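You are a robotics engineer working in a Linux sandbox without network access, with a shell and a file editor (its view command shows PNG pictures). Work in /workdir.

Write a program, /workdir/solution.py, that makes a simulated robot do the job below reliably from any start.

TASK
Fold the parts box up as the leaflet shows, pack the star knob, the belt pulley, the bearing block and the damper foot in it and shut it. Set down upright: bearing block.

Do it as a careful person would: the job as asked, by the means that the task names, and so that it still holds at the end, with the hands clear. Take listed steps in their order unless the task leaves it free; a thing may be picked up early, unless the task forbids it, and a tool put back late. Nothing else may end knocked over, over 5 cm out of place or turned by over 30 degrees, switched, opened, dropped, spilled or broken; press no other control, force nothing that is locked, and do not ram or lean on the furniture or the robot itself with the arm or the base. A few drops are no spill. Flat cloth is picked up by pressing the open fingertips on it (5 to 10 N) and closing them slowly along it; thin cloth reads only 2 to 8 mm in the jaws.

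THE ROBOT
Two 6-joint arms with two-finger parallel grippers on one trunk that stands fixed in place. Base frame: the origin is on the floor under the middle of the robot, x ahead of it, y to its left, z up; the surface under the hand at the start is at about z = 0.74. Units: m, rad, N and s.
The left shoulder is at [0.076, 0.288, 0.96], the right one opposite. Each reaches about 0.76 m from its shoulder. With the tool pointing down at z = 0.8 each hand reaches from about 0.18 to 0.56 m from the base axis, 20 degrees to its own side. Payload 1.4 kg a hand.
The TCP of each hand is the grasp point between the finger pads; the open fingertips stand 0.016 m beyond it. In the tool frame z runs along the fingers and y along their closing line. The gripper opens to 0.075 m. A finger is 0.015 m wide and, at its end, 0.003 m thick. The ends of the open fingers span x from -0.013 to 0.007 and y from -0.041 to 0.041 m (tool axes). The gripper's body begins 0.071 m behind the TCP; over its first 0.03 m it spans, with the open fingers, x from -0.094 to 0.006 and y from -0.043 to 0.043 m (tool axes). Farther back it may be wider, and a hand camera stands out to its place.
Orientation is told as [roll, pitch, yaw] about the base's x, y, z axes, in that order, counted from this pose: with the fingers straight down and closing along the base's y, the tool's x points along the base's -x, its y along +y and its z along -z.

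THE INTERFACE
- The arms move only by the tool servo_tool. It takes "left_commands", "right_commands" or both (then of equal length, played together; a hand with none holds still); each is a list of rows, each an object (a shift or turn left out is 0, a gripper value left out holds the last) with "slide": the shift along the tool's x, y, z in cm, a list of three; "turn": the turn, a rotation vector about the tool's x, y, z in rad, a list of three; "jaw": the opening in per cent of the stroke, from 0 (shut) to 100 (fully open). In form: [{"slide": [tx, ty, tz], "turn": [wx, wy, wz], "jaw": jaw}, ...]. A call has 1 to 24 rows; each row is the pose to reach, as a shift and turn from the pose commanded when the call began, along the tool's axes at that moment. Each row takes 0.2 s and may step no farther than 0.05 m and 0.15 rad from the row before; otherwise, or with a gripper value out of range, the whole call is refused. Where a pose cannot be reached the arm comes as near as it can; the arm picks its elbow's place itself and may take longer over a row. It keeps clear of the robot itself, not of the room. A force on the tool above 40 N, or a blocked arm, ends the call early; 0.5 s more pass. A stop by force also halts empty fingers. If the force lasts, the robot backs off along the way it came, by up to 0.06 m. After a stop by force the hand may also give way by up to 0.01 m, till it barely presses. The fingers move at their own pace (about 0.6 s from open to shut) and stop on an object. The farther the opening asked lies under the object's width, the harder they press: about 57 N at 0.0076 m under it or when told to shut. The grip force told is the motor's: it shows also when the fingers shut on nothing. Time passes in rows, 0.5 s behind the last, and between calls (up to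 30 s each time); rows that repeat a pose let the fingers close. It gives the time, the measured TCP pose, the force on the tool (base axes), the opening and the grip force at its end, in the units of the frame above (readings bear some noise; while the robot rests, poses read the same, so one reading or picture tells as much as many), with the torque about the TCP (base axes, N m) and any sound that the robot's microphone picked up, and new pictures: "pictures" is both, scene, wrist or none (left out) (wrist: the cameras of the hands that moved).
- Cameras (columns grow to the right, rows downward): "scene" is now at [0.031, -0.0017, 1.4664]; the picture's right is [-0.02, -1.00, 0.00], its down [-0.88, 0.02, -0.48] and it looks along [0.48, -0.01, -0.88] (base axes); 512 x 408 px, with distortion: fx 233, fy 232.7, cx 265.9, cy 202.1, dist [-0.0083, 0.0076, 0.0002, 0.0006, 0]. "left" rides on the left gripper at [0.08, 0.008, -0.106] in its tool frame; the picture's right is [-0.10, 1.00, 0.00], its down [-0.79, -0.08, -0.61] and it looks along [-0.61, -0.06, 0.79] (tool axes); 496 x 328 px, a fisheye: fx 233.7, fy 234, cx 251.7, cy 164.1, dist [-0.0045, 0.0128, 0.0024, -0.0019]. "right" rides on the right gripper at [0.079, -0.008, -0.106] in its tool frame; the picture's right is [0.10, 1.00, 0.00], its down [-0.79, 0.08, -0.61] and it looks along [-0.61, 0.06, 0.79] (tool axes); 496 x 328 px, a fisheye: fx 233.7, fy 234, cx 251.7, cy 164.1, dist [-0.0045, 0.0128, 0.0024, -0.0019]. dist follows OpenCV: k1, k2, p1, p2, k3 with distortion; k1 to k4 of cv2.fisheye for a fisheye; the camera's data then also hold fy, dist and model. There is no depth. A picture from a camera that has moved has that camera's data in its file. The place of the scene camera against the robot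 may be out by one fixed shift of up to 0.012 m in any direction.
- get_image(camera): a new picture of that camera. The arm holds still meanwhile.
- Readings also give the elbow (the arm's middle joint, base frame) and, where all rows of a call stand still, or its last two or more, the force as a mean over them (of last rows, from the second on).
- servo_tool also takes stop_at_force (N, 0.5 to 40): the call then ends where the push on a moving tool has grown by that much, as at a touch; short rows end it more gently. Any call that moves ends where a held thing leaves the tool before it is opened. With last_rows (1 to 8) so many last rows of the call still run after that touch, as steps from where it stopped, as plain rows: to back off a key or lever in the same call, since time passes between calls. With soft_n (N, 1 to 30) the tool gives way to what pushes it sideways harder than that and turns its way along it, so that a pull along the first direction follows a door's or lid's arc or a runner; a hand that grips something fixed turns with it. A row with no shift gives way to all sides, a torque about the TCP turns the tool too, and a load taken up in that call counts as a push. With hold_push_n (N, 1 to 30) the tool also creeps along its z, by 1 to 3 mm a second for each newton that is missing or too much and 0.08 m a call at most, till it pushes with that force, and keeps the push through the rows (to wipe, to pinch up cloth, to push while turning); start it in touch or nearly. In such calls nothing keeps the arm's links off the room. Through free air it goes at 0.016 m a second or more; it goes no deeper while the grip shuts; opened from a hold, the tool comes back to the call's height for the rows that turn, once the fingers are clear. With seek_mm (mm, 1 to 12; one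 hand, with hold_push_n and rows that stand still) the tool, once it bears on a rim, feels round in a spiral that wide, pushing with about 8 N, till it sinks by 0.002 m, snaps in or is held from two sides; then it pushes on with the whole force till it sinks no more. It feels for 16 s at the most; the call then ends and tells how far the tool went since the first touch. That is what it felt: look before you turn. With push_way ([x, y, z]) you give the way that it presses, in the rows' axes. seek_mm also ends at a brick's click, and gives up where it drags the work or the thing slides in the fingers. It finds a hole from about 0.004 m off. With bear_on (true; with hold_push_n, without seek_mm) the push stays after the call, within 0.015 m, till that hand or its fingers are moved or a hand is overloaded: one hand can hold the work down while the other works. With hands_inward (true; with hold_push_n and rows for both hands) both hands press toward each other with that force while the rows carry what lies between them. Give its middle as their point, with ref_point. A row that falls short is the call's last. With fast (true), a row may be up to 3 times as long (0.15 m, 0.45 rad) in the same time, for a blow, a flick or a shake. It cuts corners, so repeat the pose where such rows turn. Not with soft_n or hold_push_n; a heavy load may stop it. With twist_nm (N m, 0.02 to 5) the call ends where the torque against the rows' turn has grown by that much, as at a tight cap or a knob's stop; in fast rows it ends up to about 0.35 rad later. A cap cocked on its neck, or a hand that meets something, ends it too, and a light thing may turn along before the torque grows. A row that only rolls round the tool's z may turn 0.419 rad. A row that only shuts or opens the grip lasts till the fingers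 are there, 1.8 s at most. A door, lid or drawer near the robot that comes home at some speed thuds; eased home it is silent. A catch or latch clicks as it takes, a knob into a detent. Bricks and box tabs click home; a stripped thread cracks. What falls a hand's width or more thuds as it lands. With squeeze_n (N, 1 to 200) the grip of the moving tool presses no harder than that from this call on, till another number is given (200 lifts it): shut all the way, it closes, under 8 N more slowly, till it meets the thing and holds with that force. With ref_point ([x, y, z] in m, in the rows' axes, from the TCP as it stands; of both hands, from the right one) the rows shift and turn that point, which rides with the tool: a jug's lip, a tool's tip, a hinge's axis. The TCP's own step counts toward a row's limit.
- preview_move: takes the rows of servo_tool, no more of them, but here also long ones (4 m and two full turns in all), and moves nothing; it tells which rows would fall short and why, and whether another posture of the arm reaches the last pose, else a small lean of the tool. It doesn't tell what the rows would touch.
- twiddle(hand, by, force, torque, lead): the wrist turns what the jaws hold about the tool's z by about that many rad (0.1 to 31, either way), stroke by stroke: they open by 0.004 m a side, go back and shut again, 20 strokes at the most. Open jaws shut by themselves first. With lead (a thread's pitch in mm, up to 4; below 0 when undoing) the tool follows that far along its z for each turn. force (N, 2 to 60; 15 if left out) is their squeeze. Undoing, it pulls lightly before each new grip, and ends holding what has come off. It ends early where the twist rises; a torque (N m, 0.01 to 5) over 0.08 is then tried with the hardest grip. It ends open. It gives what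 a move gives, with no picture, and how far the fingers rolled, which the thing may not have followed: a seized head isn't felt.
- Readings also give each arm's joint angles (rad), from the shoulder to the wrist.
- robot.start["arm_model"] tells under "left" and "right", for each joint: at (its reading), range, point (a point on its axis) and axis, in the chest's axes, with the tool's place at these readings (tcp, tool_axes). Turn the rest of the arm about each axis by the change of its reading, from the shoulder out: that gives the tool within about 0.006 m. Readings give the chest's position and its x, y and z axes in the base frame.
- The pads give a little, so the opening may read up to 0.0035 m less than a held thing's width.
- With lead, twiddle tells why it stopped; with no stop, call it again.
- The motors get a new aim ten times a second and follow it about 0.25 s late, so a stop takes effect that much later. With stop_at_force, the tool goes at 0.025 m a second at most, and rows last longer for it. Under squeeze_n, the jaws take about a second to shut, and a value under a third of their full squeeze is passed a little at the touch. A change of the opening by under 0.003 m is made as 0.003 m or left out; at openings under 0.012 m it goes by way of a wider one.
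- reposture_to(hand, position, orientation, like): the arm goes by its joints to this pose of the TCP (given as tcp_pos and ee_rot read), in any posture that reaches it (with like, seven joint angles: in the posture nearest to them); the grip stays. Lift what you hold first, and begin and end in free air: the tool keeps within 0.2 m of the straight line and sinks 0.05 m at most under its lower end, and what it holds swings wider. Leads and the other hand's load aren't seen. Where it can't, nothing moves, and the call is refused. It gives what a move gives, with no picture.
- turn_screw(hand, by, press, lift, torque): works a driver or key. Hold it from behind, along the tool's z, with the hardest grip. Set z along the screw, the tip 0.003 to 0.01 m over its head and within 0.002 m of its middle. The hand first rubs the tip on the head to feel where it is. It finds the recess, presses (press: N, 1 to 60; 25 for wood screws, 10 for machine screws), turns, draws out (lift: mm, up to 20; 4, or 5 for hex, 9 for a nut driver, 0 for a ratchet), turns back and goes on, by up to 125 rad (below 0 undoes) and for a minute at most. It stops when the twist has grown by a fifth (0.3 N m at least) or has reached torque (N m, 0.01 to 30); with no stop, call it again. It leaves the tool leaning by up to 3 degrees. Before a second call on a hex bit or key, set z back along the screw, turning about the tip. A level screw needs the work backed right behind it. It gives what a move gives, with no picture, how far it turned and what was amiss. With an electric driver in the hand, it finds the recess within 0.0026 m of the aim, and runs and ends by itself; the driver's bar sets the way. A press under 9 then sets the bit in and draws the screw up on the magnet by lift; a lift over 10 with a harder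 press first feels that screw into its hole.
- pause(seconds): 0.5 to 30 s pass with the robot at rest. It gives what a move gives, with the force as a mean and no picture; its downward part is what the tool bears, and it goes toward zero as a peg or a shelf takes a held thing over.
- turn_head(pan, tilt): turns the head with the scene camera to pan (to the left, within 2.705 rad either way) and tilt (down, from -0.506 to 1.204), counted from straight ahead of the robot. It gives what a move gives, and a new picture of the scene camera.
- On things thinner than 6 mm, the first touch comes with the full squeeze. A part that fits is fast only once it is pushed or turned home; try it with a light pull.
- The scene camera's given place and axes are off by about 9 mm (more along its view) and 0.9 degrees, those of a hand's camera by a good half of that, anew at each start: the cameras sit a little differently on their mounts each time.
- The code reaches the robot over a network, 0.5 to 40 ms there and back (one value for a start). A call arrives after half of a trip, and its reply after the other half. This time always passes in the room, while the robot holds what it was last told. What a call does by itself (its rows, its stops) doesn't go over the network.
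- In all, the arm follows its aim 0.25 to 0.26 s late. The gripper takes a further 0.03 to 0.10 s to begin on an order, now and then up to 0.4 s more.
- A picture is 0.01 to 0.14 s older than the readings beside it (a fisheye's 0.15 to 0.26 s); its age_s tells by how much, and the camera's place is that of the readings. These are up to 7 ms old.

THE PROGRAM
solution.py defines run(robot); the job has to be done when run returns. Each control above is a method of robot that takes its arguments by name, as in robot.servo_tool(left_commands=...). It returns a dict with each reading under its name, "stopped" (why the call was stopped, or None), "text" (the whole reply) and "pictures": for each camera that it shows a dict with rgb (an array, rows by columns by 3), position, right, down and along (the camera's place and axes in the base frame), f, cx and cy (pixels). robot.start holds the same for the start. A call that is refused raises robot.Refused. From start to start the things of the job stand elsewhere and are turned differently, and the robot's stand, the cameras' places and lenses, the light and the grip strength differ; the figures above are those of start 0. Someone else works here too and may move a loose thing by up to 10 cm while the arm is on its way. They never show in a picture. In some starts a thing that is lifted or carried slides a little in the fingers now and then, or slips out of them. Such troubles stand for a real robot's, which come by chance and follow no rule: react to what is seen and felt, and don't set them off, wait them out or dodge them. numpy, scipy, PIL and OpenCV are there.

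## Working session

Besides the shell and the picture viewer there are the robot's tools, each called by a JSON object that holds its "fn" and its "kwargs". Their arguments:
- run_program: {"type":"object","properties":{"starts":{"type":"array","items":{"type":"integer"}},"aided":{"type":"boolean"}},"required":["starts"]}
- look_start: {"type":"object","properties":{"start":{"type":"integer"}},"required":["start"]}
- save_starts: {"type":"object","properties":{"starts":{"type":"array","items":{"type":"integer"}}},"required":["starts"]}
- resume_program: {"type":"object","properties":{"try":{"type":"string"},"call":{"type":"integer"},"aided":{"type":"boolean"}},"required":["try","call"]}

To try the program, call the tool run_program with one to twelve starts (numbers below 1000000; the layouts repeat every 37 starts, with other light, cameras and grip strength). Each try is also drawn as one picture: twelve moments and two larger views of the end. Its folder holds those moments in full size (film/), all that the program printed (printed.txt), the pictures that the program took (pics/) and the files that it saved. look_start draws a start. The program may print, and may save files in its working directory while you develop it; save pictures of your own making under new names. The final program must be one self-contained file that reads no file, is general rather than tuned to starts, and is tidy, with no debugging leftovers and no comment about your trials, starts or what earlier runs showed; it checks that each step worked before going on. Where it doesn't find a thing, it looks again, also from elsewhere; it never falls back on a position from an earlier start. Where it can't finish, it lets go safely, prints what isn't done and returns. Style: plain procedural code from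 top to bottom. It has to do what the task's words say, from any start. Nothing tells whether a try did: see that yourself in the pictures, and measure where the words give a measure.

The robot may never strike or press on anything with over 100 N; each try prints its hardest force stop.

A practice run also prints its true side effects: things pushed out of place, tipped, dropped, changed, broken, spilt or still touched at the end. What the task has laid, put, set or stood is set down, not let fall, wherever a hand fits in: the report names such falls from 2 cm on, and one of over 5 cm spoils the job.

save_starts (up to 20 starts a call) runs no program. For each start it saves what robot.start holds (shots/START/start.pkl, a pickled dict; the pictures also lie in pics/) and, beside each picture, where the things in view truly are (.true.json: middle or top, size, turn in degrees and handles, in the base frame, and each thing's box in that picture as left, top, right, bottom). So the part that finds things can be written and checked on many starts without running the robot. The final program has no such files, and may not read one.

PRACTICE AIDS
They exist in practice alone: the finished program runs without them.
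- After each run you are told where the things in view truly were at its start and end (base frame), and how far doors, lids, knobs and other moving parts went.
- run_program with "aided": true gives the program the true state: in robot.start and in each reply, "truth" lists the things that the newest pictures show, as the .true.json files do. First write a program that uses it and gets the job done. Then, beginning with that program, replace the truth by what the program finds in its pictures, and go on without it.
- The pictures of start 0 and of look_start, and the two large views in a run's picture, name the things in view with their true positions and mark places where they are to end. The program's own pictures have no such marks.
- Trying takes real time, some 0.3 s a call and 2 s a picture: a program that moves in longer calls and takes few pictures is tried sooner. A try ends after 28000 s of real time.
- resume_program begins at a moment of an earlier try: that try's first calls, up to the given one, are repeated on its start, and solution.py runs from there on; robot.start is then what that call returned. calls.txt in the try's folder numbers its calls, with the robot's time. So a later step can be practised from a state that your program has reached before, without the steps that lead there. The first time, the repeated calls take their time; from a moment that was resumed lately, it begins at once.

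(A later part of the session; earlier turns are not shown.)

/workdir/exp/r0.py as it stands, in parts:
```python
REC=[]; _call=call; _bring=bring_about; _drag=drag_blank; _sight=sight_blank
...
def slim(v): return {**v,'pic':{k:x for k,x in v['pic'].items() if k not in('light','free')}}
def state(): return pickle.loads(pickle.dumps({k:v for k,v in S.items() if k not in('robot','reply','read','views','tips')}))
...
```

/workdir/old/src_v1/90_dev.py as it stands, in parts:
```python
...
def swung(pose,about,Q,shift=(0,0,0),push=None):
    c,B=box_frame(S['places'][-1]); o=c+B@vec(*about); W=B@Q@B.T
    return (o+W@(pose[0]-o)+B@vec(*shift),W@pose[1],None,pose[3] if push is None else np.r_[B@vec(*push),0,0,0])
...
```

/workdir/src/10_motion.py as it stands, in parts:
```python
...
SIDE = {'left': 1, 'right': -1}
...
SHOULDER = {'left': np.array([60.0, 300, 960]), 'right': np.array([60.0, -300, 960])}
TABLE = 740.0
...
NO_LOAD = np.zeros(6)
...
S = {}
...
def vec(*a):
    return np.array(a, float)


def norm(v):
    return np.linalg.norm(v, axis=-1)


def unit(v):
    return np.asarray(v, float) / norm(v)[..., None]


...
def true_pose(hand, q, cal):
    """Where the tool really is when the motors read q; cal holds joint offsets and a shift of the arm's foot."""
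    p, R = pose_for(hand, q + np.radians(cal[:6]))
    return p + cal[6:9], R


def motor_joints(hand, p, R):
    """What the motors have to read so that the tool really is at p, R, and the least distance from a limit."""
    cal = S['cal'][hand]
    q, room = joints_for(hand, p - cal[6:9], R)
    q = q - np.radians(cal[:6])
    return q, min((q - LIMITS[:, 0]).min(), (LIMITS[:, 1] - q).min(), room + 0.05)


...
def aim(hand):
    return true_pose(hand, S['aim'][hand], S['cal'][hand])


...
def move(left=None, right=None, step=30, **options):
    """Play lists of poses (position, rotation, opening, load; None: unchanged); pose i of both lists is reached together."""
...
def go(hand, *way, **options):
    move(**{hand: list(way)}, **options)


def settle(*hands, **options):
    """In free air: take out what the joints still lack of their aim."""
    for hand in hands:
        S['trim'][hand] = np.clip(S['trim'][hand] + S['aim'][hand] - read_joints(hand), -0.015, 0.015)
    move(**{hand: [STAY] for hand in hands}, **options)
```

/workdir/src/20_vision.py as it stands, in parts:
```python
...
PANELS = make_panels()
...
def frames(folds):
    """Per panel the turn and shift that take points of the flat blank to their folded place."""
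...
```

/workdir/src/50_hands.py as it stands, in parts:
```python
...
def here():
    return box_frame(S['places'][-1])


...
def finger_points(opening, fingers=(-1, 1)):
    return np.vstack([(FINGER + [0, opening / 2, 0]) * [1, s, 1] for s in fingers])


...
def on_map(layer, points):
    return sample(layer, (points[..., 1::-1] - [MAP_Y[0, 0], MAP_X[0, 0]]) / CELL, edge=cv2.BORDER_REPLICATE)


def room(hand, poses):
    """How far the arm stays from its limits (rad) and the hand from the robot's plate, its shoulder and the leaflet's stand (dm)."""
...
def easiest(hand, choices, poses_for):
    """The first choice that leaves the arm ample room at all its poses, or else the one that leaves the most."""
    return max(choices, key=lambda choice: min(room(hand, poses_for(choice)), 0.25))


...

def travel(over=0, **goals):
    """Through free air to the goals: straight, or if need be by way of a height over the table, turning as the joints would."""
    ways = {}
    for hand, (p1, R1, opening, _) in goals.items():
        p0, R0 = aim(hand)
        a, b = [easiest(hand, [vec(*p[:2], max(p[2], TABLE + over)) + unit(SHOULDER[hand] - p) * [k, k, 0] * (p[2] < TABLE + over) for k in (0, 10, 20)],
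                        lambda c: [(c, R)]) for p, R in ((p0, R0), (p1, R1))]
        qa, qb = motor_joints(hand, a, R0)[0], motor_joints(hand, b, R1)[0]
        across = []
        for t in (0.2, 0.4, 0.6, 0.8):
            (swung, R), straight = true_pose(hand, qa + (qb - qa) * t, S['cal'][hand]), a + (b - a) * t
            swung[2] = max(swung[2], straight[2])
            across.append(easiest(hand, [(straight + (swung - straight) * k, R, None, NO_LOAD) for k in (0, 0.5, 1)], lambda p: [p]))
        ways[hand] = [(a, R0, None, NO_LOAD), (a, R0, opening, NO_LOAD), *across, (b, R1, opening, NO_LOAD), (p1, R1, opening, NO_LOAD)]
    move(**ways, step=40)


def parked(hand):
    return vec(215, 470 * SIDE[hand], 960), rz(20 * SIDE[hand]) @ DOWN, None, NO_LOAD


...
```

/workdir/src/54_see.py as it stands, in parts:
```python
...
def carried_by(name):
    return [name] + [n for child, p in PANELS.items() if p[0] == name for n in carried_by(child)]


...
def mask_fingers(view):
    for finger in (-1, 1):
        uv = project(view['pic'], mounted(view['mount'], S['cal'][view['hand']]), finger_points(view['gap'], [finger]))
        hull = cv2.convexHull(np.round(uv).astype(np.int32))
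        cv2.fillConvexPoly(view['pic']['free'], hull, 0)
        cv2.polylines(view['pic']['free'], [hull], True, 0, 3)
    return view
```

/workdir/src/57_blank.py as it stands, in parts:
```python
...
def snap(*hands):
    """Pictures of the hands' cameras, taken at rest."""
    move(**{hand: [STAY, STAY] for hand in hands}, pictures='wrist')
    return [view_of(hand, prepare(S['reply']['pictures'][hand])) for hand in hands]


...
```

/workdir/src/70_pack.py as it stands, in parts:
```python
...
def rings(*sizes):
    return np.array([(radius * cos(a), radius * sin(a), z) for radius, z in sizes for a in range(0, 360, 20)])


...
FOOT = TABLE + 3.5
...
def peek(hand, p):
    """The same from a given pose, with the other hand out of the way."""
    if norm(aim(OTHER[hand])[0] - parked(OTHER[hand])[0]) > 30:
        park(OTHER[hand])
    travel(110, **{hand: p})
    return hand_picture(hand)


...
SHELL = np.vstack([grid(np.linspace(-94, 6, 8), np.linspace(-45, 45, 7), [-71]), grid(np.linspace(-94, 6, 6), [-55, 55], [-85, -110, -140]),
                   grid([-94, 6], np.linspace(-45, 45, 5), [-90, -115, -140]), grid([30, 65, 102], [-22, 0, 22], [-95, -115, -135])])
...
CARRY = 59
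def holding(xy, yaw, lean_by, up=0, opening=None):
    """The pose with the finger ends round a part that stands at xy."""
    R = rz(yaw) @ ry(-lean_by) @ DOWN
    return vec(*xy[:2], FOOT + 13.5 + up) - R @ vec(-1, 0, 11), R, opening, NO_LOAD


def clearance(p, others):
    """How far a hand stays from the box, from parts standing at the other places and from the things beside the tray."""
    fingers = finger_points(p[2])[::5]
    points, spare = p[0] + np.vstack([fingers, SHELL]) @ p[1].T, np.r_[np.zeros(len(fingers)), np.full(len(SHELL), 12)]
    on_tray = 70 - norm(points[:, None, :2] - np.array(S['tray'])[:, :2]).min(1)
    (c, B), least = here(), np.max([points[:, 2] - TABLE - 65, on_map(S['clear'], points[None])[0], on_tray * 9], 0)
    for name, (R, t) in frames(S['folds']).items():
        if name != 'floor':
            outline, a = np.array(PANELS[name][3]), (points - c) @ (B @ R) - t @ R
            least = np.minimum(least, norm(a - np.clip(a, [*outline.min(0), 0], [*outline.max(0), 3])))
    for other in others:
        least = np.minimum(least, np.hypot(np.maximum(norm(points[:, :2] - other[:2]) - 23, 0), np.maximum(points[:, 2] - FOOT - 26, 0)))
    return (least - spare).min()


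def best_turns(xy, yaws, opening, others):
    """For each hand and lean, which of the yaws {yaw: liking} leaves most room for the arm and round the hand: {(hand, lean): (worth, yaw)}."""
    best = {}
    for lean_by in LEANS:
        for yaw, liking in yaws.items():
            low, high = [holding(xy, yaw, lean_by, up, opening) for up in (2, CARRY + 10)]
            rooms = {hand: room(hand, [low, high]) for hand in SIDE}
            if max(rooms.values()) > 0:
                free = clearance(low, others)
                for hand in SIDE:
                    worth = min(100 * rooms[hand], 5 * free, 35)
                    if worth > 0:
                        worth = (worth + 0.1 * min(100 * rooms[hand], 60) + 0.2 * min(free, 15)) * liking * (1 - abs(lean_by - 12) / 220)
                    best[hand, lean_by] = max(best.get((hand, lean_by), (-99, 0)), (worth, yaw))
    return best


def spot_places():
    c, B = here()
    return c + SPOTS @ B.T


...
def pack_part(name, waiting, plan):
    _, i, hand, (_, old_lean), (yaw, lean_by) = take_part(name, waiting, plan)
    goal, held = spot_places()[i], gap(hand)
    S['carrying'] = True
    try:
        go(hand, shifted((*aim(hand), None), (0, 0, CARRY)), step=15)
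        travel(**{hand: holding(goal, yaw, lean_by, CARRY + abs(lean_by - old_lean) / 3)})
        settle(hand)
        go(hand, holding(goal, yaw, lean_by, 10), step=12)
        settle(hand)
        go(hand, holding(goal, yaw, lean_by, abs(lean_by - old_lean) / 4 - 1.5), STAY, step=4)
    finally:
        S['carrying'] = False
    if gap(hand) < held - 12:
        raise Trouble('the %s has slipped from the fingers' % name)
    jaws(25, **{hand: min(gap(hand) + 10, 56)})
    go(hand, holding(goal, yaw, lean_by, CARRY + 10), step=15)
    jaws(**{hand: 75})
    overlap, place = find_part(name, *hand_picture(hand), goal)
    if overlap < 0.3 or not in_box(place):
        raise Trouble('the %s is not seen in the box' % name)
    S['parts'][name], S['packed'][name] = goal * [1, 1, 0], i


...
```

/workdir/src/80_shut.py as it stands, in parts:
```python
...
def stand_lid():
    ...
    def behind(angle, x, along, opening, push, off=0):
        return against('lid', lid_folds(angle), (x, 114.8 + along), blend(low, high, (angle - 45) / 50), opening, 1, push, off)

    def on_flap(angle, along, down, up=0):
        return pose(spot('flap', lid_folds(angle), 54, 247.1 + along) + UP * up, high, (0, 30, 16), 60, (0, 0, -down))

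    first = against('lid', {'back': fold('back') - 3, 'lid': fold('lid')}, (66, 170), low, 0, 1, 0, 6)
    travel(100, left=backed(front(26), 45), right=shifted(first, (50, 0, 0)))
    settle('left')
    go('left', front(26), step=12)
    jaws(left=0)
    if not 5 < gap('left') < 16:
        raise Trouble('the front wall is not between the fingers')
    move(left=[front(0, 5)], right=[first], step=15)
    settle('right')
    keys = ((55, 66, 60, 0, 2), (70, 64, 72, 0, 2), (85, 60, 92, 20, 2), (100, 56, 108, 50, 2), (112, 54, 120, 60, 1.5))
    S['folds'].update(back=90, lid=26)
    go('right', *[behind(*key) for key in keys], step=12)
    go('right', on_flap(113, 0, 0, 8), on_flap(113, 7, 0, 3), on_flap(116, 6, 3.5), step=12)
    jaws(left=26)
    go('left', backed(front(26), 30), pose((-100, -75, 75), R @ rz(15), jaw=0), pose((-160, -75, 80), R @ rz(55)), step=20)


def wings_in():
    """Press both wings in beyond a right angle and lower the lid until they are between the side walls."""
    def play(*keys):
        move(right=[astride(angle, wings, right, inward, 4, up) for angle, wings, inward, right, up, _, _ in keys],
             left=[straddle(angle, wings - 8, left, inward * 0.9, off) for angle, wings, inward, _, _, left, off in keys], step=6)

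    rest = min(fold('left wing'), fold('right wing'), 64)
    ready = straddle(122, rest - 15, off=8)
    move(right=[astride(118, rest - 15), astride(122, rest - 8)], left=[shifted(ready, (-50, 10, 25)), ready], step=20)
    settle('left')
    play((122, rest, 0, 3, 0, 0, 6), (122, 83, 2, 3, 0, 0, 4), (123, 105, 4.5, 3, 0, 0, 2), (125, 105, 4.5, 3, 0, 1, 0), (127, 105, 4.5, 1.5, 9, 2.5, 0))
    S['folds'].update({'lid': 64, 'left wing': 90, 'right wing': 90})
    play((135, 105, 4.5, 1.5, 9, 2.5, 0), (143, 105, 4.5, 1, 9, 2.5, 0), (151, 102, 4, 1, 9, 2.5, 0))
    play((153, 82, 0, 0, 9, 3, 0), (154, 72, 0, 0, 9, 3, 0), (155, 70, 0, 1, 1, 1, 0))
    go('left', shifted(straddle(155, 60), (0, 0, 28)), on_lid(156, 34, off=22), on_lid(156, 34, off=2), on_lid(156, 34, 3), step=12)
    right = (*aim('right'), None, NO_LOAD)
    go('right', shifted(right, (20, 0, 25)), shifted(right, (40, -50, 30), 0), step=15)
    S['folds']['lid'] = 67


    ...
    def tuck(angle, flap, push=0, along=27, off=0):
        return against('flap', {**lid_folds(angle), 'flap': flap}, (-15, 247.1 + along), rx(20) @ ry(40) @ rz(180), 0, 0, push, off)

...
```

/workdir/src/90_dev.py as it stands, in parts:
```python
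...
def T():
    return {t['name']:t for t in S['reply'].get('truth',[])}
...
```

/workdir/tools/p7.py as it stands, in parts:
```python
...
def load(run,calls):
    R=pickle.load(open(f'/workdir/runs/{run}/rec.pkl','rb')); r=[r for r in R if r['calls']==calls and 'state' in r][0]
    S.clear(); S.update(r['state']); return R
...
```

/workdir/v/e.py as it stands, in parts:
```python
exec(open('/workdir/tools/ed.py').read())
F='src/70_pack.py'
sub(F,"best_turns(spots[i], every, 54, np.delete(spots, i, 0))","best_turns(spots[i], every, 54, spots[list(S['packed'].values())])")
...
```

```bash
cd /workdir; cat tools/ed.py tools/b.sh; python - <<'E'
exec(open('/workdir/tools/ed.py').read())
import re
p='src/50_hands.py'; s=open(p).read()
a=s.index('def travel('); b=s.index('def parked(')
s=s[:a]+'''def way_between(hand, start, goal, over):
    """Poses through free air: straight, or if need be by way of a height over the table, turning as the joints would."""
    (p0, R0), (p1, R1, opening) = start[:2], goal[:3]
    a, b = [easiest(hand, [vec(*p[:2], max(p[2], TABLE + over)) + unit(SHOULDER[hand] - p) * [k, k, 0] * (p[2] < TABLE + over) for k in (0, 10, 20)],
                    lambda c: [(c, R)]) for p, R in ((p0, R0), (p1, R1))]
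    qa, qb = motor_joints(hand, a, R0)[0], motor_joints(hand, b, R1)[0]
    across = []
    for t in (0.2, 0.4, 0.6, 0.8):
        (swung, R), straight = true_pose(hand, qa + (qb - qa) * t, S['cal'][hand]), a + (b - a) * t
        swung[2] = max(swung[2], straight[2])
        across.append(easiest(hand, [(straight + (swung - straight) * k, R, None, NO_LOAD) for k in (0, 0.5, 1)], lambda p: [p]))
    return [(a, R0, None, NO_LOAD), (a, R0, opening, NO_LOAD), *across, (b, R1, opening, NO_LOAD), (p1, R1, opening, NO_LOAD)]


def travel(over=0, **goals):
    move(**{hand: way_between(hand, aim(hand), goal, over) for hand, goal in goals.items()}, step=40)


'''+s[b:]
open(p,'w').write(s)

p='src/70_pack.py'; s=open(p).read()
a=s.index('def clearance('); b=s.index('def best_turns(')
s=s[:a]+'''def from_panels(points, names):
    """How far points of the base frame are from these panels of the box."""
    (c, B), placed, apart = here(), frames(S['folds']), []
    for name in names:
        (R, t), outline = placed[name], np.array(PANELS[name][3])
        a = (points - c) @ (B @ R) - t @ R
        apart.append(norm(a - np.clip(a, [*outline.min(0), 0], [*outline.max(0), 3])))
    return np.min(apart, 0)


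def clearance(p, others):
    """How far a hand stays from the box, from parts standing at the other places and from the things beside the tray."""
    fingers = finger_points(p[2])[::5]
    points, spare = p[0] + np.vstack([fingers, SHELL]) @ p[1].T, np.r_[np.zeros(len(fingers)), np.full(len(SHELL), 12)]
    on_tray = 70 - norm(points[:, None, :2] - np.array(S['tray'])[:, :2]).min(1)
    least = np.max([points[:, 2] - TABLE - 65, on_map(S['clear'], points[None])[0], on_tray * 9], 0)
    least = np.minimum(least, from_panels(points, set(PANELS) - {'floor'}))
    for other in others:
        least = np.minimum(least, np.hypot(np.maximum(norm(points[:, :2] - other[:2]) - 23, 0), np.maximum(points[:, 2] - FOOT - 26, 0)))
    return (least - spare).min()


def pass_lid(hand, goal, over=0):
    """Travel between tray and box; by way of a place beside the box where the raised lid stands in the direct way."""
    def leeway(way):
        points = np.array([p + np.vstack([finger_points(56)[::9], SHELL, rings((25, 22))]) @ R.T for p, R, _, _ in way])
        return min(from_panels(np.linspace(points[:-1], points[1:], 4), carried_by('back')).min(), 200 * room(hand, way), 22)

    start, (c, B) = aim(hand), here()
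    ways = [way_between(hand, start, goal, over)]
    if leeway(ways[0]) < 22:
        for x, y in ((150, 30), (185, 20), (150, -15), (220, 60)):
            for _, R, _, _ in ways[0][1:7:2]:
                via = vec(*(c + B @ vec(x, y, 0))[:2], ways[0][6][0][2]), R, goal[2]
                ways.append(way_between(hand, start, via, over) + way_between(hand, via, goal, over))
    go(hand, *max(ways, key=lambda way: leeway(way) - len(way) / 2), step=40)


'''+s[b:]
s=s.replace("    travel(110, **{hand: p})\n","    pass_lid(hand, p, 110)\n")
s=s.replace("        travel(**{hand: holding(goal, yaw, lean_by, CARRY + abs(lean_by - old_lean) / 3)})\n        settle(hand)\n","        pass_lid(hand, holding(goal, yaw, lean_by, CARRY + abs(lean_by - old_lean) / 3))\n        settle(hand)\n        glance(hand)\n")
open(p,'w').write(s)

p='src/80_shut.py'; s=open(p).read()
s=s.replace("""    go('right', on_flap(113, 0, 0, 8), on_flap(113, 7, 0, 3), on_flap(116, 6, 3.5), step=12)
""","""    settle('right')
    go('right', on_flap(113, 0, 0, 8.5), on_flap(113, 7, 0, 3), on_flap(116, 6, 3.5), step=12)
""")
s=s.replace("""    settle('left')
    play((122, rest""","""    settle('left')
    S['folds'].update(lid=31)
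    glance(*SIDE)
    play((122, rest""")
s=s.replace("""    S['folds'].update({'lid': 64, 'left wing': 90, 'right wing': 90})
    play((135""","""    S['folds'].update({'lid': 35, 'left wing': 99, 'right wing': 97})
    glance(*SIDE)
    S['folds'].update({'lid': 64, 'left wing': 90, 'right wing': 90})
    play((135""")
s=s.replace("""    S['folds']['lid'] = 67
""","""    S['folds']['lid'] = 67
""")
s=s.replace("""    settle('right')
    move(right=[tuck(157, 64)""","""    settle('right')
    glance(*SIDE)
    move(right=[tuck(157, 64)""")
open(p,'w').write(s)
open('src/55_look.py','a').write('''

def glance(*hands):
    pass
''')
open('exp/r0.py','a').write('''def glance(*hands):
    views=[mask_fingers(v) for v in snap(*hands)]
    REC.append(dict(tag='glance',views=[slim(v) for v in views],truth=T(),before=state(),calls=S['calls']))
''')
E
cat tools/p7.py tools/lib.py
```

```text
def sub(f,a,b,n=1):
    f='/workdir/'+f; s=open(f).read(); assert a in s,(f,a); open(f,'w').write(s.replace(a,b,n))
def between(f,a,b,new):
    f='/workdir/'+f; s=open(f).read(); i=s.index(a); j=s.index(b,i+1) if b else len(s); open(f,'w').write(s[:i]+new+s[j:])
#!/bin/bash
cd /workdir; f=""; for x in "$@"; do f="$f exp/$x.py"; done; cat src/*.py $f > solution.py; python -m py_compile solution.py
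exec(open('/workdir/tools/ld.py').read())
def load(run,calls):
    R=pickle.load(open(f'/workdir/runs/{run}/rec.pkl','rb')); r=[r for r in R if r['calls']==calls and 'state' in r][0]
    S.clear(); S.update(r['state']); return R
if __name__=='__main__':
    R=load('105_start75',251)
    t=[r for r in R if r['tag']=='scene'][-1]['truth']; print({k:(v['centre'],v.get('size')) for k,v in t.items() if 'box' not in k})
    S['parts']={n:vec(*(vec(*t[n]['centre'][:2])*1000+S['err'][:2]),t[n]['yaw']) for n in PARTS}; S['packed']={}
    P=plan_packing(list(PARTS))
    for n,p in P.items(): print(n,p)
    _,hand,lb,yaw,_,_=P['belt pulley']; p=holding(S['parts']['belt pulley'],yaw,lb,13,64); pts=p[0]+SHELL@p[1].T
    print(pts[np.argsort(pts[:,2])[:5]]-[0,0,740]); print(np.degrees(motor_joints(hand,*p[:2])[0]))
    R=load('105_start79',241)
    r=[r for r in R if r['tag']=='part' and r['calls']==243][0]; pic=r['pic']; red,yel,li=tints(pic)
    uv=project(pic,r['cam'],vec(*r['truth']['centre'])*1000).astype(int); print(uv)
    im=pic['rgb'][...,::-1].copy(); m=(red<-.42); b=im.copy(); b[m]=(255,0,255); b[m&(yel>-.25)]=(0,255,0)
    mont([im[60:300],b[60:300]],'/workdir/v/a.png',2,1.8,['',''])
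    print(np.round(100*red[uv[1]-4:uv[1]+5:2,uv[0]-8:uv[0]+9:2]),np.round(100*yel[uv[1]-4:uv[1]+5:2,uv[0]-8:uv[0]+9:2]))
import glob as _g, sys, pickle, time
sys.path.insert(0,'/workdir/tools')
for _f in sorted(_g.glob('/workdir/src/*.py')): exec(compile(open(_f).read(),_f,'exec'))
from mont import mont
def draw(pic,cam,folds,k=2,col=(0,255,0),im=None):
    if im is None: im=cv2.resize(pic['rgb'][...,::-1],None,fx=k,fy=k,interpolation=cv2.INTER_CUBIC)
    ids,m,d=visible_marks(folds,cam[0])
    for mm,dd,h in zip(m,d,MARKS[4][ids]):
        a,b=(project(pic,cam,np.array([mm-dd*h*.4,mm+dd*h*.4]))+.5)*k-.5
        cv2.line(im,tuple((a*16).astype(int)),tuple((b*16).astype(int)),col,1,cv2.LINE_AA,4)
    return im
```

```bash
cd /workdir; cat tools/ld.py | head -20; cat > tools/q5.py <<'E'
exec(open('/workdir/tools/p7.py').read().split("if __name__")[0])
R=load('118_start107',245); c,B=here()
def go(hand,*way,**k):
    print(len(way)); 
    for p in way: print(np.round(B.T@(p[0]+p[1][:,2]*16-c)),round(room(hand,[p]),2))
a=holding(c+B@vec(217,184,0),348,36,CARRY,26); S['aim']['right']=motor_joints('right',*a[:2])[0]
t=time.time(); pass_lid('right',holding(spot_places()[0],30,36,CARRY)); print(time.time()-t)
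a=holding(c+B@vec(184,88,0),285,0,CARRY,26); S['aim']['right']=motor_joints('right',*a[:2])[0]
t=time.time(); pass_lid('right',holding(spot_places()[3],15,0,CARRY)); print(time.time()-t)
E
python tools/q5.py
```

```text
exec(open('/workdir/tools/lib.py').read())
def recs(lo=80,hi=999):
    out=[]
    for f in sorted(_g.glob('/workdir/runs/*/rec.pkl')):
        n=f.split('/')[3]
        if lo<=int(n[:3])<=hi:
            out+=[{**r,'run':n} for r in pickle.load(open(f,'rb')) if 'views' in r and 'before' in r and 'parts box' in r['truth']]
    return out
INV={v:k for k,v in MINE.items()}
16
[218. 186.  71.] 0.37
[218. 186.  71.] 0.37
[205. 156.  71.] 0.51
[192. 127.  71.] 0.64
[179.  97.  71.] 0.76
[167.  68.  71.] 0.88
[154.  39.  71.] 0.94
[154.  39.  71.] 0.94
[154.  39.  71.] 0.94
[154.  39.  71.] 0.94
[115.  37.  71.] 0.81
[76. 35. 71.] 0.7
[37. 33. 71.] 0.63
[-3. 31. 71.] 0.58
[-42.  29.  71.] 0.57
[-42.  29.  71.] 0.57
0.19058942794799805
8
[183.  88.  71.] 0.32
[183.  88.  71.] 0.32
[155.  65.  71.] 0.38
[126.  42.  71.] 0.38
[98. 20. 71.] 0.37
[69. -3. 71.] 0.36
[ 41. -26.  71.] 0.33
[ 41. -26.  71.] 0.33
0.013393163681030273
```

```bash
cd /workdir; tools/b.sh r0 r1
```

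```text
(no output)
```

{"fn": "run_program", "kwargs": {"starts": [87,89,93,94,95,97], "aided": true}}

```text
start 87: the program ran to its end; ended at 865 s after 375 calls; force stops 0; side effects: none; picture: runs/119_start87/film.png
truly, at the start (base frame, m): parts box middle [0.42, 0.145, 0.741], turned -125.0 degrees; star knob middle [0.428, -0.105, 0.756], turned 175.0 degrees; parts box inside top [0.421, 0.144, 0.743], turned -125.0 degrees; belt pulley middle [0.356, -0.099, 0.755], turned 175.0 degrees; bearing block middle [0.42, -0.203, 0.758], turned -95.0 degrees; damper foot middle [0.348, -0.197, 0.756], turned 175.0 degrees; parts box right front ear middle [0.279, 0.113, 0.741], turned to -0.0 degrees (shut 90.0, open 0.0); parts box right side middle [0.357, 0.057, 0.741], turned to 0.0 degrees (shut 90.0, open 0.0); parts box front wall middle [0.344, 0.199, 0.741], turned to -0.0 degrees (shut 90.0, open 0.0); parts box wall top middle [0.323, 0.214, 0.741], turned to -0.0 degrees (shut 90.0, open 0.0); parts box inner wall middle [0.304, 0.228, 0.741], turned to 0.0 degrees (shut 90.0, open 0.0); order tray middle [0.388, -0.152, 0.747], turned 175.0 degrees; parts box right back ear middle [0.433, 0.004, 0.741], turned to 0.0 degrees (shut 90.0, open 0.0); parts box back wall middle [0.496, 0.091, 0.741], turned to -0.0 degrees (shut 90.0, open 0.0); parts box left front ear middle [0.405, 0.288, 0.741], turned to -0.0 degrees (shut 90.0, open 0.0); parts box left side middle [0.482, 0.233, 0.741], turned to 0.0 degrees (shut 90.0, open 0.0)
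truly, at the end (base frame, m): parts box inside top [0.392, 0.076, 0.743], turned -89.0 degrees; folded blue t-shirt middle [0.405, 0.545, 0.771], turned -89.0 degrees; blue t-shirt middle [0.438, -0.399, 0.777], its own corners (two of the hem, then the upper outer ends) [[0.414, -0.428, 0.745], [0.425, -0.369, 0.745], [0.408, -0.31, 0.745], [0.484, -0.445, 0.745]], the middle of its top edge [0.452, -0.372, 0.804], 19% lying open; folded blue t-shirt middle [0.415, 0.55, 0.75], turned -91.0 degrees; shirt basket middle [0.43, -0.39, 0.77], turned -90.0 degrees; parts box left side middle [0.388, 0.162, 0.763], turned to 90.2 degrees (shut 90.0, open 0.0); parts box left lid wing middle [0.391, 0.158, 0.765], turned to 87.5 degrees (shut 90.0, open 0.0); order tray middle [0.388, -0.152, 0.747], turned 175.0 degrees; parts box wall top middle [0.321, 0.074, 0.785], turned to 88.2 degrees (shut 90.0, open 0.0)
truly, parts that move: parts box right front ear turns from 90 (shut) to 0 (open) degrees: -0 at the start, -29.4 to 146.5 on the way, 89.5 at the end; parts box right side turns from 90 (shut) to 0 (open) degrees: 0 at the start, 0 to 147 on the way, 89.5 at the end; parts box front wall turns from 90 (shut) to 0 (open) degrees: -0 at the start, -0 to 90.8 on the way, 89.3 at the end; parts box wall top turns from 90 (shut) to 0 (open) degrees: -0 at the start, -0 to 98 on the way, 88.2 at the end; parts box inner wall turns from 90 (shut) to 0 (open) degrees: 0 at the start, 0 to 108.4 on the way, 90.9 at the end; parts box right back ear turns from 90 (shut) to 0 (open) degrees: 0 at the start, -29.4 to 149.8 on the way, 89.6 at the end; parts box back wall turns from 90 (shut) to 0 (open) degrees: -0 at the start, -1.1 to 90.6 on the way, 90.1 at the end;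 parts box left front ear turns from 90 (shut) to 0 (open) degrees: -0 at the start, -27 to 144.9 on the way, 89.5 at the end
drag [ 4 12 -3]; drag [8 4 1]; err [-8.7 -1.8 -0.3] edge 200 taken -54
69:; 80:RS13; 91:LS12; 100:LS85 LBE-11 LFE-11; 109:RS86 RBE-13 RFE-13; 120:RS78 RFE86; 131:LS77 LFE85; 146:RS86 LS85 FW18; 164:FW89 IW88 WT91; 179:LBE88; 194:RBE88 LS91; 241:BW37 LW62 RW61 FL66; 263:sta r-20 [2 0] ; 283:bea r36 [-3  2] ; 303:bel r0 [0 1] ; 323:dam r28 [ 0 -2] ; 327:LFE90; 339:; 374:BW96 LID93(87) LW88 RW87 FL87; The box is folded, packed and shut.

start 89: the program ran to its end; ended at 981 s after 437 calls; force stops 0; side effects: none; picture: runs/119_start89/film.png
truly, at the start (base frame, m): parts box middle [0.46, 0.16, 0.741], turned -116.0 degrees; star knob middle [0.453, -0.139, 0.756], turned 82.0 degrees; parts box inside top [0.461, 0.16, 0.743], turned -116.0 degrees; belt pulley middle [0.462, -0.067, 0.755], turned 82.0 degrees; bearing block middle [0.355, -0.125, 0.758], turned 172.0 degrees; damper foot middle [0.365, -0.054, 0.756], turned 82.0 degrees; parts box right front ear middle [0.327, 0.105, 0.741], turned to -0.0 degrees (shut 90.0, open 0.0); parts box wall top middle [0.353, 0.212, 0.741], turned to -0.0 degrees (shut 90.0, open 0.0); parts box inner wall middle [0.331, 0.223, 0.741], turned to 0.0 degrees (shut 90.0, open 0.0); parts box front wall middle [0.376, 0.201, 0.741], turned to -0.0 degrees (shut 90.0, open 0.0); parts box right side middle [0.412, 0.063, 0.741], turned to 0.0 degrees (shut 90.0, open 0.0); order tray middle [0.408, -0.096, 0.747], turned 82.0 degrees; parts box left front ear middle [0.421, 0.299, 0.741], turned to -0.0 degrees (shut 90.0, open 0.0); parts box right back ear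 middle [0.496, 0.023, 0.741], turned to 0.0 degrees (shut 90.0, open 0.0); parts box left side middle [0.507, 0.258, 0.741], turned to 0.0 degrees (shut 90.0, open 0.0); parts box back wall middle [0.544, 0.12, 0.741], turned to -0.0 degrees (shut 90.0, open 0.0)
truly, at the end (base frame, m): parts box middle [0.359, 0.101, 0.741], turned -76.0 degrees; star knob middle [0.4, 0.067, 0.755], turned 53.0 degrees; parts box inside top [0.361, 0.101, 0.743], turned -76.0 degrees; belt pulley middle [0.462, -0.068, 0.755], turned 83.0 degrees; bearing block middle [0.345, 0.054, 0.757], turned 105.0 degrees; damper foot middle [0.365, -0.055, 0.756], turned 83.0 degrees; folded blue t-shirt middle [0.455, 0.595, 0.771], turned -89.0 degrees; blue t-shirt middle [0.488, -0.349, 0.777], its own corners (two of the hem, then the upper outer ends) [[0.464, -0.378, 0.745], [0.475, -0.319, 0.745], [0.458, -0.26, 0.745], [0.534, -0.395, 0.745]], the middle of its top edge [0.502, -0.322, 0.804], 19% lying open; folded blue t-shirt middle [0.465, 0.599, 0.75], turned -91.0 degrees; shirt basket middle [0.48, -0.34, 0.77], turned -90.0 degrees; parts box left side middle [0.339, 0.184, 0.763], turned to 91.8 degrees (shut 90.0, open 0.0); parts box left lid wing middle [0.482, 0.224, 0.825], turned to 59.3 degrees (shut 90.0, open 0.0); parts box left back ear middle [0.411, 0.177, 0.762], turned to 89.0 degrees (shut 90.0, open 0.0); parts box wall top middle [0.292, 0.085, 0.784], turned to 90.7 degrees (shut 90.0, open 0.0); parts box inner wall middle [0.296, 0.086, 0.763], turned to 88.4 degrees (shut 90.0, open 0.0); parts box front wall middle [0.289, 0.084, 0.763], turned to 89.3 degrees (shut 90.0, open 0.0)
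truly, parts that move: parts box right front ear turns from 90 (shut) to 0 (open) degrees: -0 at the start, -28.9 to 148.3 on the way, 89.6 at the end; parts box wall top turns from 90 (shut) to 0 (open) degrees: -0 at the start, -0.1 to 97.9 on the way, 90.7 at the end; parts box inner wall turns from 90 (shut) to 0 (open) degrees: 0 at the start, 0 to 108.5 on the way, 88.4 at the end; parts box front wall turns from 90 (shut) to 0 (open) degrees: -0 at the start, -0 to 90.8 on the way, 89.3 at the end; parts box right side turns from 90 (shut) to 0 (open) degrees: 0 at the start, 0 to 146.8 on the way, 90.4 at the end; parts box left front ear turns from 90 (shut) to 0 (open) degrees: -0 at the start, -28.5 to 144.1 on the way, 89.6 at the end; parts box right back ear turns from 90 (shut) to 0 (open) degrees: 0 at the start, -28.8 to 149.5 on the way, 87.9 at the end; parts box left side turns from 90 (shut) to 0 (open) degrees: 0 at the start, 0 to 146.8 on the way, 91.8 at the end
drag [12  8 -3]; err [-3.2 -2.6  0. ] edge 250 taken -21
61:; 72:RS13; 83:LS12; 92:LS86 LBE-12 LFE-12(-18); 101:RS86 RBE-13 RFE-13; 112:RS78 RFE87; 123:LS76 LFE85; 138:RS86 LS86 FW22; 156:LFE90 FW89 IW88 WT91; 171:LBE89; 186:RBE88; 233:LS92 BW39 LW58 RW62 FL68; packing: the star knob is not seen in the box
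packing: the star knob was not seen
305:bea r12 [ 0 -1] ; packing: the star knob was not seen
packing: the star knob was not seen
packing: the star knob was not seen
packing: the star knob was not seen
packing: the star knob was not seen
packing: the star knob was not seen
packing: the star knob was not seen
Stopped, as not all parts are packed. Not done: packing, shutting.

start 93: the program ran to its end; ended at 844 s after 373 calls; force stops 0; side effects: none; picture: runs/119_start93/film.png
truly, at the start (base frame, m): parts box middle [0.413, 0.128, 0.741], turned -105.0 degrees; star knob middle [0.404, -0.122, 0.756], turned -79.0 degrees; parts box inside top [0.414, 0.127, 0.743], turned -105.0 degrees; belt pulley middle [0.418, -0.193, 0.755], turned -79.0 degrees; bearing block middle [0.501, -0.104, 0.758], turned 11.0 degrees; damper foot middle [0.514, -0.175, 0.756], turned -79.0 degrees; parts box front wall middle [0.323, 0.153, 0.741], turned to -0.0 degrees (shut 90.0, open 0.0); parts box wall top middle [0.299, 0.159, 0.741], turned to -0.0 degrees (shut 90.0, open 0.0); parts box inner wall middle [0.275, 0.166, 0.741], turned to -0.0 degrees (shut 90.0, open 0.0); parts box right front ear middle [0.292, 0.049, 0.741], turned to -0.0 degrees (shut 90.0, open 0.0); order tray middle [0.46, -0.149, 0.747], turned -79.0 degrees; parts box right side middle [0.384, 0.024, 0.741], turned to 0.0 degrees (shut 90.0, open 0.0); parts box left front ear middle [0.35, 0.257, 0.741], turned to -0.0 degrees (shut 90.0, open 0.0); parts box left side middle [0.442, 0.232, 0.741], turned to 0.0 degrees (shut 90.0, open 0.0); parts box back wall middle [0.503, 0.103, 0.741], turned to -0.0 degrees (shut 90.0, open 0.0); parts box right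 back ear middle [0.473, -0.001, 0.741], turned to 0.0 degrees (shut 90.0, open 0.0)
truly, at the end (base frame, m): parts box inside top [0.387, 0.079, 0.743], turned -87.0 degrees; folded blue t-shirt middle [0.455, 0.545, 0.771], turned -89.0 degrees; blue t-shirt middle [0.488, -0.399, 0.777], its own corners (two of the hem, then the upper outer ends) [[0.464, -0.428, 0.745], [0.475, -0.369, 0.745], [0.458, -0.31, 0.745], [0.534, -0.445, 0.745]], the middle of its top edge [0.502, -0.372, 0.804], 19% lying open; folded blue t-shirt middle [0.465, 0.549, 0.75], turned -91.0 degrees; shirt basket middle [0.48, -0.39, 0.77], turned -90.0 degrees; parts box left side middle [0.381, 0.165, 0.763], turned to 90.1 degrees (shut 90.0, open 0.0); parts box left lid wing middle [0.384, 0.161, 0.765], turned to 87.5 degrees (shut 90.0, open 0.0); parts box wall top middle [0.317, 0.075, 0.785], turned to 89.2 degrees (shut 90.0, open 0.0)
truly, parts that move: parts box front wall turns from 90 (shut) to 0 (open) degrees: -0 at the start, -0 to 90.8 on the way, 89.3 at the end; parts box wall top turns from 90 (shut) to 0 (open) degrees: -0 at the start, -0 to 97.7 on the way, 89.2 at the end; parts box inner wall turns from 90 (shut) to 0 (open) degrees: -0 at the start, -0 to 108.4 on the way, 89.8 at the end; parts box right front ear turns from 90 (shut) to 0 (open) degrees: -0 at the start, -30.1 to 149 on the way, 89.5 at the end; parts box right side turns from 90 (shut) to 0 (open) degrees: 0 at the start, 0 to 147.1 on the way, 90.2 at the end; parts box left front ear turns from 90 (shut) to 0 (open) degrees: -0 at the start, -28.6 to 145.1 on the way, 89.5 at the end; parts box left side turns from 90 (shut) to 0 (open) degrees: 0 at the start, 0 to 146.8 on the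 way, 90.1 at the end; parts box back wall turns from 90 (shut) to 0 (open) degrees: -0 at the start, -0.9 to 90.6 on the way, 90.3 at the end
drag [ 3 11 -1]; err [-4.6 -6.2 -0.8] edge 263 taken -66
61:; 72:RS13; 83:LS12; 92:LS86 LBE-13 LFE-13; 101:RS86(81) RBE-13 RFE-13; 112:RS78 RFE88; 123:LS78 LFE85; 138:RS86 LS86 FW22; 156:FW89 IW88 WT91; 171:LBE89; 186:RBE86; 233:LS91 BW39 LW61 RW60 FL63; 255:bea r28 [ 1 -3] ; 278:bel r12 [ 1 -3] ; 298:sta r12 [-1  1] ; 321:dam r28 [ 0 -1] ; 325:LFE90; 337:; 372:BW90 LID93 LW88 RW88 FL88; The box is folded, packed and shut.

start 94: the program ran to its end; ended at 882 s after 383 calls; force stops 0; side effects: none; picture: runs/119_start94/film.png
truly, at the start (base frame, m): parts box middle [0.499, 0.235, 0.741], turned -88.0 degrees; star knob middle [0.513, -0.097, 0.756], turned 74.0 degrees; parts box inside top [0.501, 0.235, 0.743], turned -88.0 degrees; belt pulley middle [0.533, -0.028, 0.755], turned 74.0 degrees; bearing block middle [0.419, -0.069, 0.758], turned 164.0 degrees; damper foot middle [0.439, 0.0, 0.756], turned 74.0 degrees; parts box inner wall middle [0.356, 0.23, 0.741], turned to 0.0 degrees (shut 90.0, open 0.0); parts box wall top middle [0.381, 0.23, 0.741], turned to -0.0 degrees (shut 90.0, open 0.0); parts box front wall middle [0.406, 0.231, 0.741], turned to -0.0 degrees (shut 90.0, open 0.0); order tray middle [0.475, -0.048, 0.747], turned 74.0 degrees; parts box right front ear middle [0.408, 0.123, 0.741], turned to -0.0 degrees (shut 90.0, open 0.0); parts box left front ear middle [0.4, 0.339, 0.741], turned to -0.0 degrees (shut 90.0, open 0.0); parts box right side middle [0.503, 0.126, 0.741], turned to 0.0 degrees (shut 90.0, open 0.0); parts box left side middle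 [0.495, 0.343, 0.741], turned to 0.0 degrees (shut 90.0, open 0.0); blue t-shirt middle [0.488, -0.299, 0.777], its own corners (two of the hem, then the upper outer ends) [[0.464, -0.328, 0.745], [0.475, -0.269, 0.745], [0.458, -0.21, 0.745], [0.534, -0.345, 0.745]], the middle of its top edge [0.502, -0.272, 0.804], 19% lying open; shirt basket middle [0.48, -0.29, 0.77], turned -90.0 degrees
truly, at the end (base frame, m): parts box inside top [0.386, 0.151, 0.743], turned -86.0 degrees; parts box left side middle [0.378, 0.237, 0.763], turned to 89.9 degrees (shut 90.0, open 0.0); parts box left lid wing middle [0.381, 0.233, 0.767], turned to 87.5 degrees (shut 90.0, open 0.0); folded blue t-shirt middle [0.455, 0.645, 0.771], turned -89.0 degrees; blue t-shirt middle [0.488, -0.299, 0.777], its own corners (two of the hem, then the upper outer ends) [[0.464, -0.328, 0.745], [0.475, -0.269, 0.745], [0.458, -0.21, 0.745], [0.534, -0.345, 0.745]], the middle of its top edge [0.502, -0.272, 0.804], 19% lying open; shirt basket middle [0.48, -0.29, 0.77], turned -90.0 degrees; folded blue t-shirt middle [0.465, 0.649, 0.75], turned -91.0 degrees; parts box wall top middle [0.316, 0.146, 0.785], turned to 89.1 degrees (shut 90.0, open 0.0); parts box front wall middle [0.312, 0.146, 0.763], turned to 89.3 degrees (shut 90.0, open 0.0); parts box lid flap middle [0.323, 0.147, 0.765], turned to 89.9 degrees (shut 90.0, open 0.0); parts box lid middle [0.389, 0.151, 0.783], turned to 90.4 degrees (shut 90.0, open 0.0); parts box back wall middle [0.455, 0.156, 0.763], turned to 90.5 degrees (shut 90.0, open 0.0)
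truly, parts that move: parts box inner wall turns from 90 (shut) to 0 (open) degrees: 0 at the start, 0 to 104.2 on the way, 90 at the end; parts box wall top turns from 90 (shut) to 0 (open) degrees: -0 at the start, -0 to 97.6 on the way, 89.1 at the end; parts box front wall turns from 90 (shut) to 0 (open) degrees: -0 at the start, -0 to 90.8 on the way, 89.3 at the end; parts box right front ear turns from 90 (shut) to 0 (open) degrees: -0 at the start, -27.9 to 149 on the way, 89.5 at the end; parts box left front ear turns from 90 (shut) to 0 (open) degrees: -0 at the start, -27 to 145.1 on the way, 89.5 at the end; parts box right side turns from 90 (shut) to 0 (open) degrees: 0 at the start, 0 to 146.4 on the way, 89.7 at the end; parts box left side turns from 90 (shut) to 0 (open) degrees: 0 at the start, 0 to 145.7 on the way, 89.9 at the end; parts box back wall turns from 90 (shut) to 0 (open) degrees: -0 at the start, -0.9 to 90.6 on the way, 90.5 at the end
drag [ 7  8 -1]; drag [-4  4  1]; miss r 7; err [ 3.  -6.6 -0.6] edge 268 taken 39
66:; 77:RS13; 88:LS12; 97:LS85 LBE-11 LFE-11; 106:RS85 RBE-12 RFE-12; 117:RS78 RFE88; 128:LS76 LFE85; 143:RS86 LS85 FW20; 164:FW89 IW89 WT90; 179:LBE87; 194:RBE86 LS90; 241:LFE90 BW40 LW60 RW60 FL68; 263:dam l0 [-1 -3] ; 283:bel l36 [ 2 -8] ; 307:sta r20 [0 0] ; 331:bea l28 [-3 -5] ; 335:; 347:; 382:BW90 LID90 LW88 RW87(93) FL90; The box is folded, packed and shut.

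start 95: the program ran to its end; ended at 411 s after 160 calls; force stops 0; side effects: none; picture: runs/119_start95/film.png
truly, at the start (base frame, m): parts box middle [0.425, 0.156, 0.741], turned -101.0 degrees; star knob middle [0.524, -0.111, 0.756], turned 114.0 degrees; parts box inside top [0.426, 0.156, 0.743], turned -101.0 degrees; belt pulley middle [0.495, -0.045, 0.755], turned 114.0 degrees; bearing block middle [0.435, -0.15, 0.758], turned -156.0 degrees; damper foot middle [0.406, -0.085, 0.756], turned 114.0 degrees; parts box right front ear middle [0.311, 0.068, 0.741], turned to -0.0 degrees (shut 90.0, open 0.0); parts box front wall middle [0.333, 0.173, 0.741], turned to -0.0 degrees (shut 90.0, open 0.0); parts box wall top middle [0.309, 0.178, 0.741], turned to -0.0 degrees (shut 90.0, open 0.0); parts box inner wall middle [0.285, 0.183, 0.741], turned to 0.0 degrees (shut 90.0, open 0.0); parts box right side middle [0.404, 0.05, 0.741], turned to 0.0 degrees (shut 90.0, open 0.0); blue t-shirt middle [0.388, -0.349, 0.777], its own corners (two of the hem, then the upper outer ends) [[0.364, -0.378, 0.745], [0.375, -0.319, 0.745], [0.358, -0.26, 0.745], [0.434, -0.395, 0.745]], the middle of its top edge [0.402, -0.322, 0.804], 19% lying open; parts box left front ear middle [0.351, 0.28, 0.741], turned to -0.0 degrees (shut 90.0, open 0.0); shirt basket middle [0.38, -0.34, 0.77], turned -90.0 degrees; parts box right back ear middle [0.495, 0.033, 0.741], turned to 0.0 degrees (shut 90.0, open 0.0); parts box left side middle [0.445, 0.262, 0.741], turned to 0.0 degrees (shut 90.0, open 0.0)
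truly, at the end (base frame, m): parts box middle [0.426, 0.17, 0.742], turned -95.0 degrees; star knob middle [0.524, -0.111, 0.756], turned 114.0 degrees; parts box inside top [0.427, 0.17, 0.743], turned -95.0 degrees; belt pulley middle [0.495, -0.045, 0.755], turned 114.0 degrees; bearing block middle [0.435, -0.15, 0.758], turned -156.0 degrees; damper foot middle [0.406, -0.085, 0.756], turned 114.0 degrees; folded blue t-shirt middle [0.355, 0.595, 0.771], turned -89.0 degrees; blue t-shirt middle [0.388, -0.349, 0.777], its own corners (two of the hem, then the upper outer ends) [[0.364, -0.378, 0.745], [0.375, -0.319, 0.745], [0.358, -0.26, 0.745], [0.434, -0.395, 0.745]], the middle of its top edge [0.402, -0.322, 0.804], 19% lying open; folded blue t-shirt middle [0.365, 0.599, 0.75], turned -91.0 degrees; shirt basket middle [0.38, -0.34, 0.77], turned -90.0 degrees; parts box left front ear middle [0.34, 0.272, 0.762], turned to -12.4 degrees (shut 90.0, open 0.0); parts box left side middle [0.434, 0.258, 0.763], turned to 85.6 degrees (shut 90.0, open 0.0); parts box inner wall middle [0.284, 0.183, 0.743], turned to 1.4 degrees (shut 90.0, open 0.0); parts box wall top middle [0.308, 0.181, 0.742], turned to 1.3 degrees (shut 90.0, open 0.0); parts box front wall middle [0.333, 0.179, 0.742], turned to 0.0 degrees (shut 90.0, open 0.0); parts box left back ear middle [0.526, 0.255, 0.762], turned to -12.4 degrees (shut 90.0, open 0.0)
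truly, parts that move: parts box right front ear turns from 90 (shut) to 0 (open) degrees: -0 at the start, -71.3 to 37.7 on the way, 13 at the end; parts box front wall turns from 90 (shut) to 0 (open) degrees: -0 at the start, -10.8 to 3.3 on the way, 0 at the end; parts box wall top turns from 90 (shut) to 0 (open) degrees: -0 at the start, -0 to 8.2 on the way, 1.3 at the end; parts box inner wall turns from 90 (shut) to 0 (open) degrees: 0 at the start, 0 to 1.4 on the way, 1.4 at the end; parts box right side turns from 90 (shut) to 0 (open) degrees: 0 at the start, 0 to 158.4 on the way, 92 at the end; parts box left front ear turns from 90 (shut) to 0 (open) degrees: -0 at the start, -28.5 to 0.1 on the way, -12.4 at the end; parts box right back ear turns from 90 (shut) to 0 (open) degrees: 0 at the start, -71.2 to 0.6 on the way, -37.5 at the end; parts box left side turns from 90 (shut) to 0 (open) degrees: 0 at the start, 0 to 146.7 on the way, 85.6 at the end
drag [ 6 -7 -1]; err [-7.3  6.2  1. ] edge 177 taken 9
61:; 72:RS8; 83:RS14; 94:RS19 LS11; 103:LS86 LBE-12 LFE-12; 112:RS64; 121:RS92 RBE-38(-15) RFE-38; 133:RFE10; 144:; 155:; Stopped, as right front ear did not come about. Not done: the front wall, back wall and lid, packing, shutting.

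start 97: the program ran to its end; ended at 873 s after 384 calls; force stops 0; side effects: none; picture: runs/119_start97/film.png
truly, at the start (base frame, m): parts box middle [0.45, 0.038, 0.741], turned -91.0 degrees; star knob middle [0.421, -0.173, 0.756], turned -82.0 degrees; parts box inside top [0.452, 0.038, 0.743], turned -91.0 degrees; belt pulley middle [0.431, -0.244, 0.755], turned -82.0 degrees; bearing block middle [0.518, -0.159, 0.758], turned 8.0 degrees; damper foot middle [0.528, -0.23, 0.756], turned -82.0 degrees; parts box wall top middle [0.332, 0.039, 0.741], turned to -0.0 degrees (shut 90.0, open 0.0); parts box inner wall middle [0.308, 0.04, 0.741], turned to 0.0 degrees (shut 90.0, open 0.0); parts box front wall middle [0.357, 0.039, 0.741], turned to -0.0 degrees (shut 90.0, open 0.0); parts box left front ear middle [0.356, 0.147, 0.741], turned to -0.0 degrees (shut 90.0, open 0.0); parts box left side middle [0.452, 0.146, 0.741], turned to 0.0 degrees (shut 90.0, open 0.0); order tray middle [0.476, -0.202, 0.747], turned -82.0 degrees; parts box right front ear middle [0.353, -0.069, 0.741], turned to -0.0 degrees (shut 90.0, open 0.0); parts box right side middle [0.449, -0.07, 0.741], turned to 0.0 degrees (shut 90.0, open 0.0); blue t-shirt middle [0.488, -0.449, 0.777], its own corners (two of the hem, then the upper outer ends) [[0.464, -0.478, 0.745], [0.475, -0.419, 0.745], [0.458, -0.36, 0.745], [0.534, -0.495, 0.745]], the middle of its top edge [0.502, -0.422, 0.804], 19% lying open; shirt basket middle [0.48, -0.44, 0.77], turned -90.0 degrees
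truly, at the end (base frame, m): parts box inside top [0.381, 0.068, 0.743], turned -89.0 degrees; folded blue t-shirt middle [0.455, 0.495, 0.771], turned -89.0 degrees; folded blue t-shirt middle [0.465, 0.499, 0.75], turned -91.0 degrees; blue t-shirt middle [0.488, -0.449, 0.777], its own corners (two of the hem, then the upper outer ends) [[0.464, -0.478, 0.745], [0.475, -0.419, 0.745], [0.458, -0.36, 0.745], [0.534, -0.495, 0.745]], the middle of its top edge [0.502, -0.422, 0.804], 19% lying open; shirt basket middle [0.48, -0.44, 0.77], turned -90.0 degrees; parts box left side middle [0.379, 0.154, 0.763], turned to 90.3 degrees (shut 90.0, open 0.0); parts box left lid wing middle [0.381, 0.15, 0.767], turned to 87.6 degrees (shut 90.0, open 0.0); order tray middle [0.476, -0.202, 0.747], turned -82.0 degrees; parts box wall top middle [0.311, 0.067, 0.785], turned to 89.3 degrees (shut 90.0, open 0.0)
truly, parts that move: parts box wall top turns from 90 (shut) to 0 (open) degrees: -0 at the start, -0 to 97.5 on the way, 89.3 at the end; parts box inner wall turns from 90 (shut) to 0 (open) degrees: 0 at the start, 0 to 108.8 on the way, 89.8 at the end; parts box front wall turns from 90 (shut) to 0 (open) degrees: -0 at the start, -0 to 90.7 on the way, 89.3 at the end; parts box left front ear turns from 90 (shut) to 0 (open) degrees: -0 at the start, -60.8 to 145.2 on the way, 89.5 at the end; parts box left side turns from 90 (shut) to 0 (open) degrees: 0 at the start, 0 to 155.4 on the way, 90.3 at the end; parts box right front ear turns from 90 (shut) to 0 (open) degrees: -0 at the start, -29.7 to 146.4 on the way, 89.5 at the end; parts box right side turns from 90 (shut) to 0 (open) degrees: 0 at the start, 0 to 147 on the way, 90.2 at the end;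 parts box left back ear turns from 90 (shut) to 0 (open) degrees: 0 at the start, -60.7 to 149.2 on the way, 89.6 at the end
drag [ 0 -5  1]; err [5.7 4.7 0.9] edge 265 taken -117
61:; 72:RS13; 83:LS12; 92:LS89 LBE-28(-15) LFE-28; 101:RS86 RBE-13 RFE-13; 112:RS77 RFE86; 123:LS81 LFE85 s0.36; 138:RS86 LS90 FW21; 159:FW89 IW88 WT92; 175:LBE88; 190:RBE87(92); 237:BW36 LW59 RW62 FL66; 262:bel r12 [0 2] ; 285:bea r28 [-2  2] ; 309:sta r0 [-2  2] ; 332:dam r36 [-2 -2] ; 336:LFE90; 348:; 383:BW90 LID91 LW88 RW88 FL89; The box is folded, packed and shut.
```

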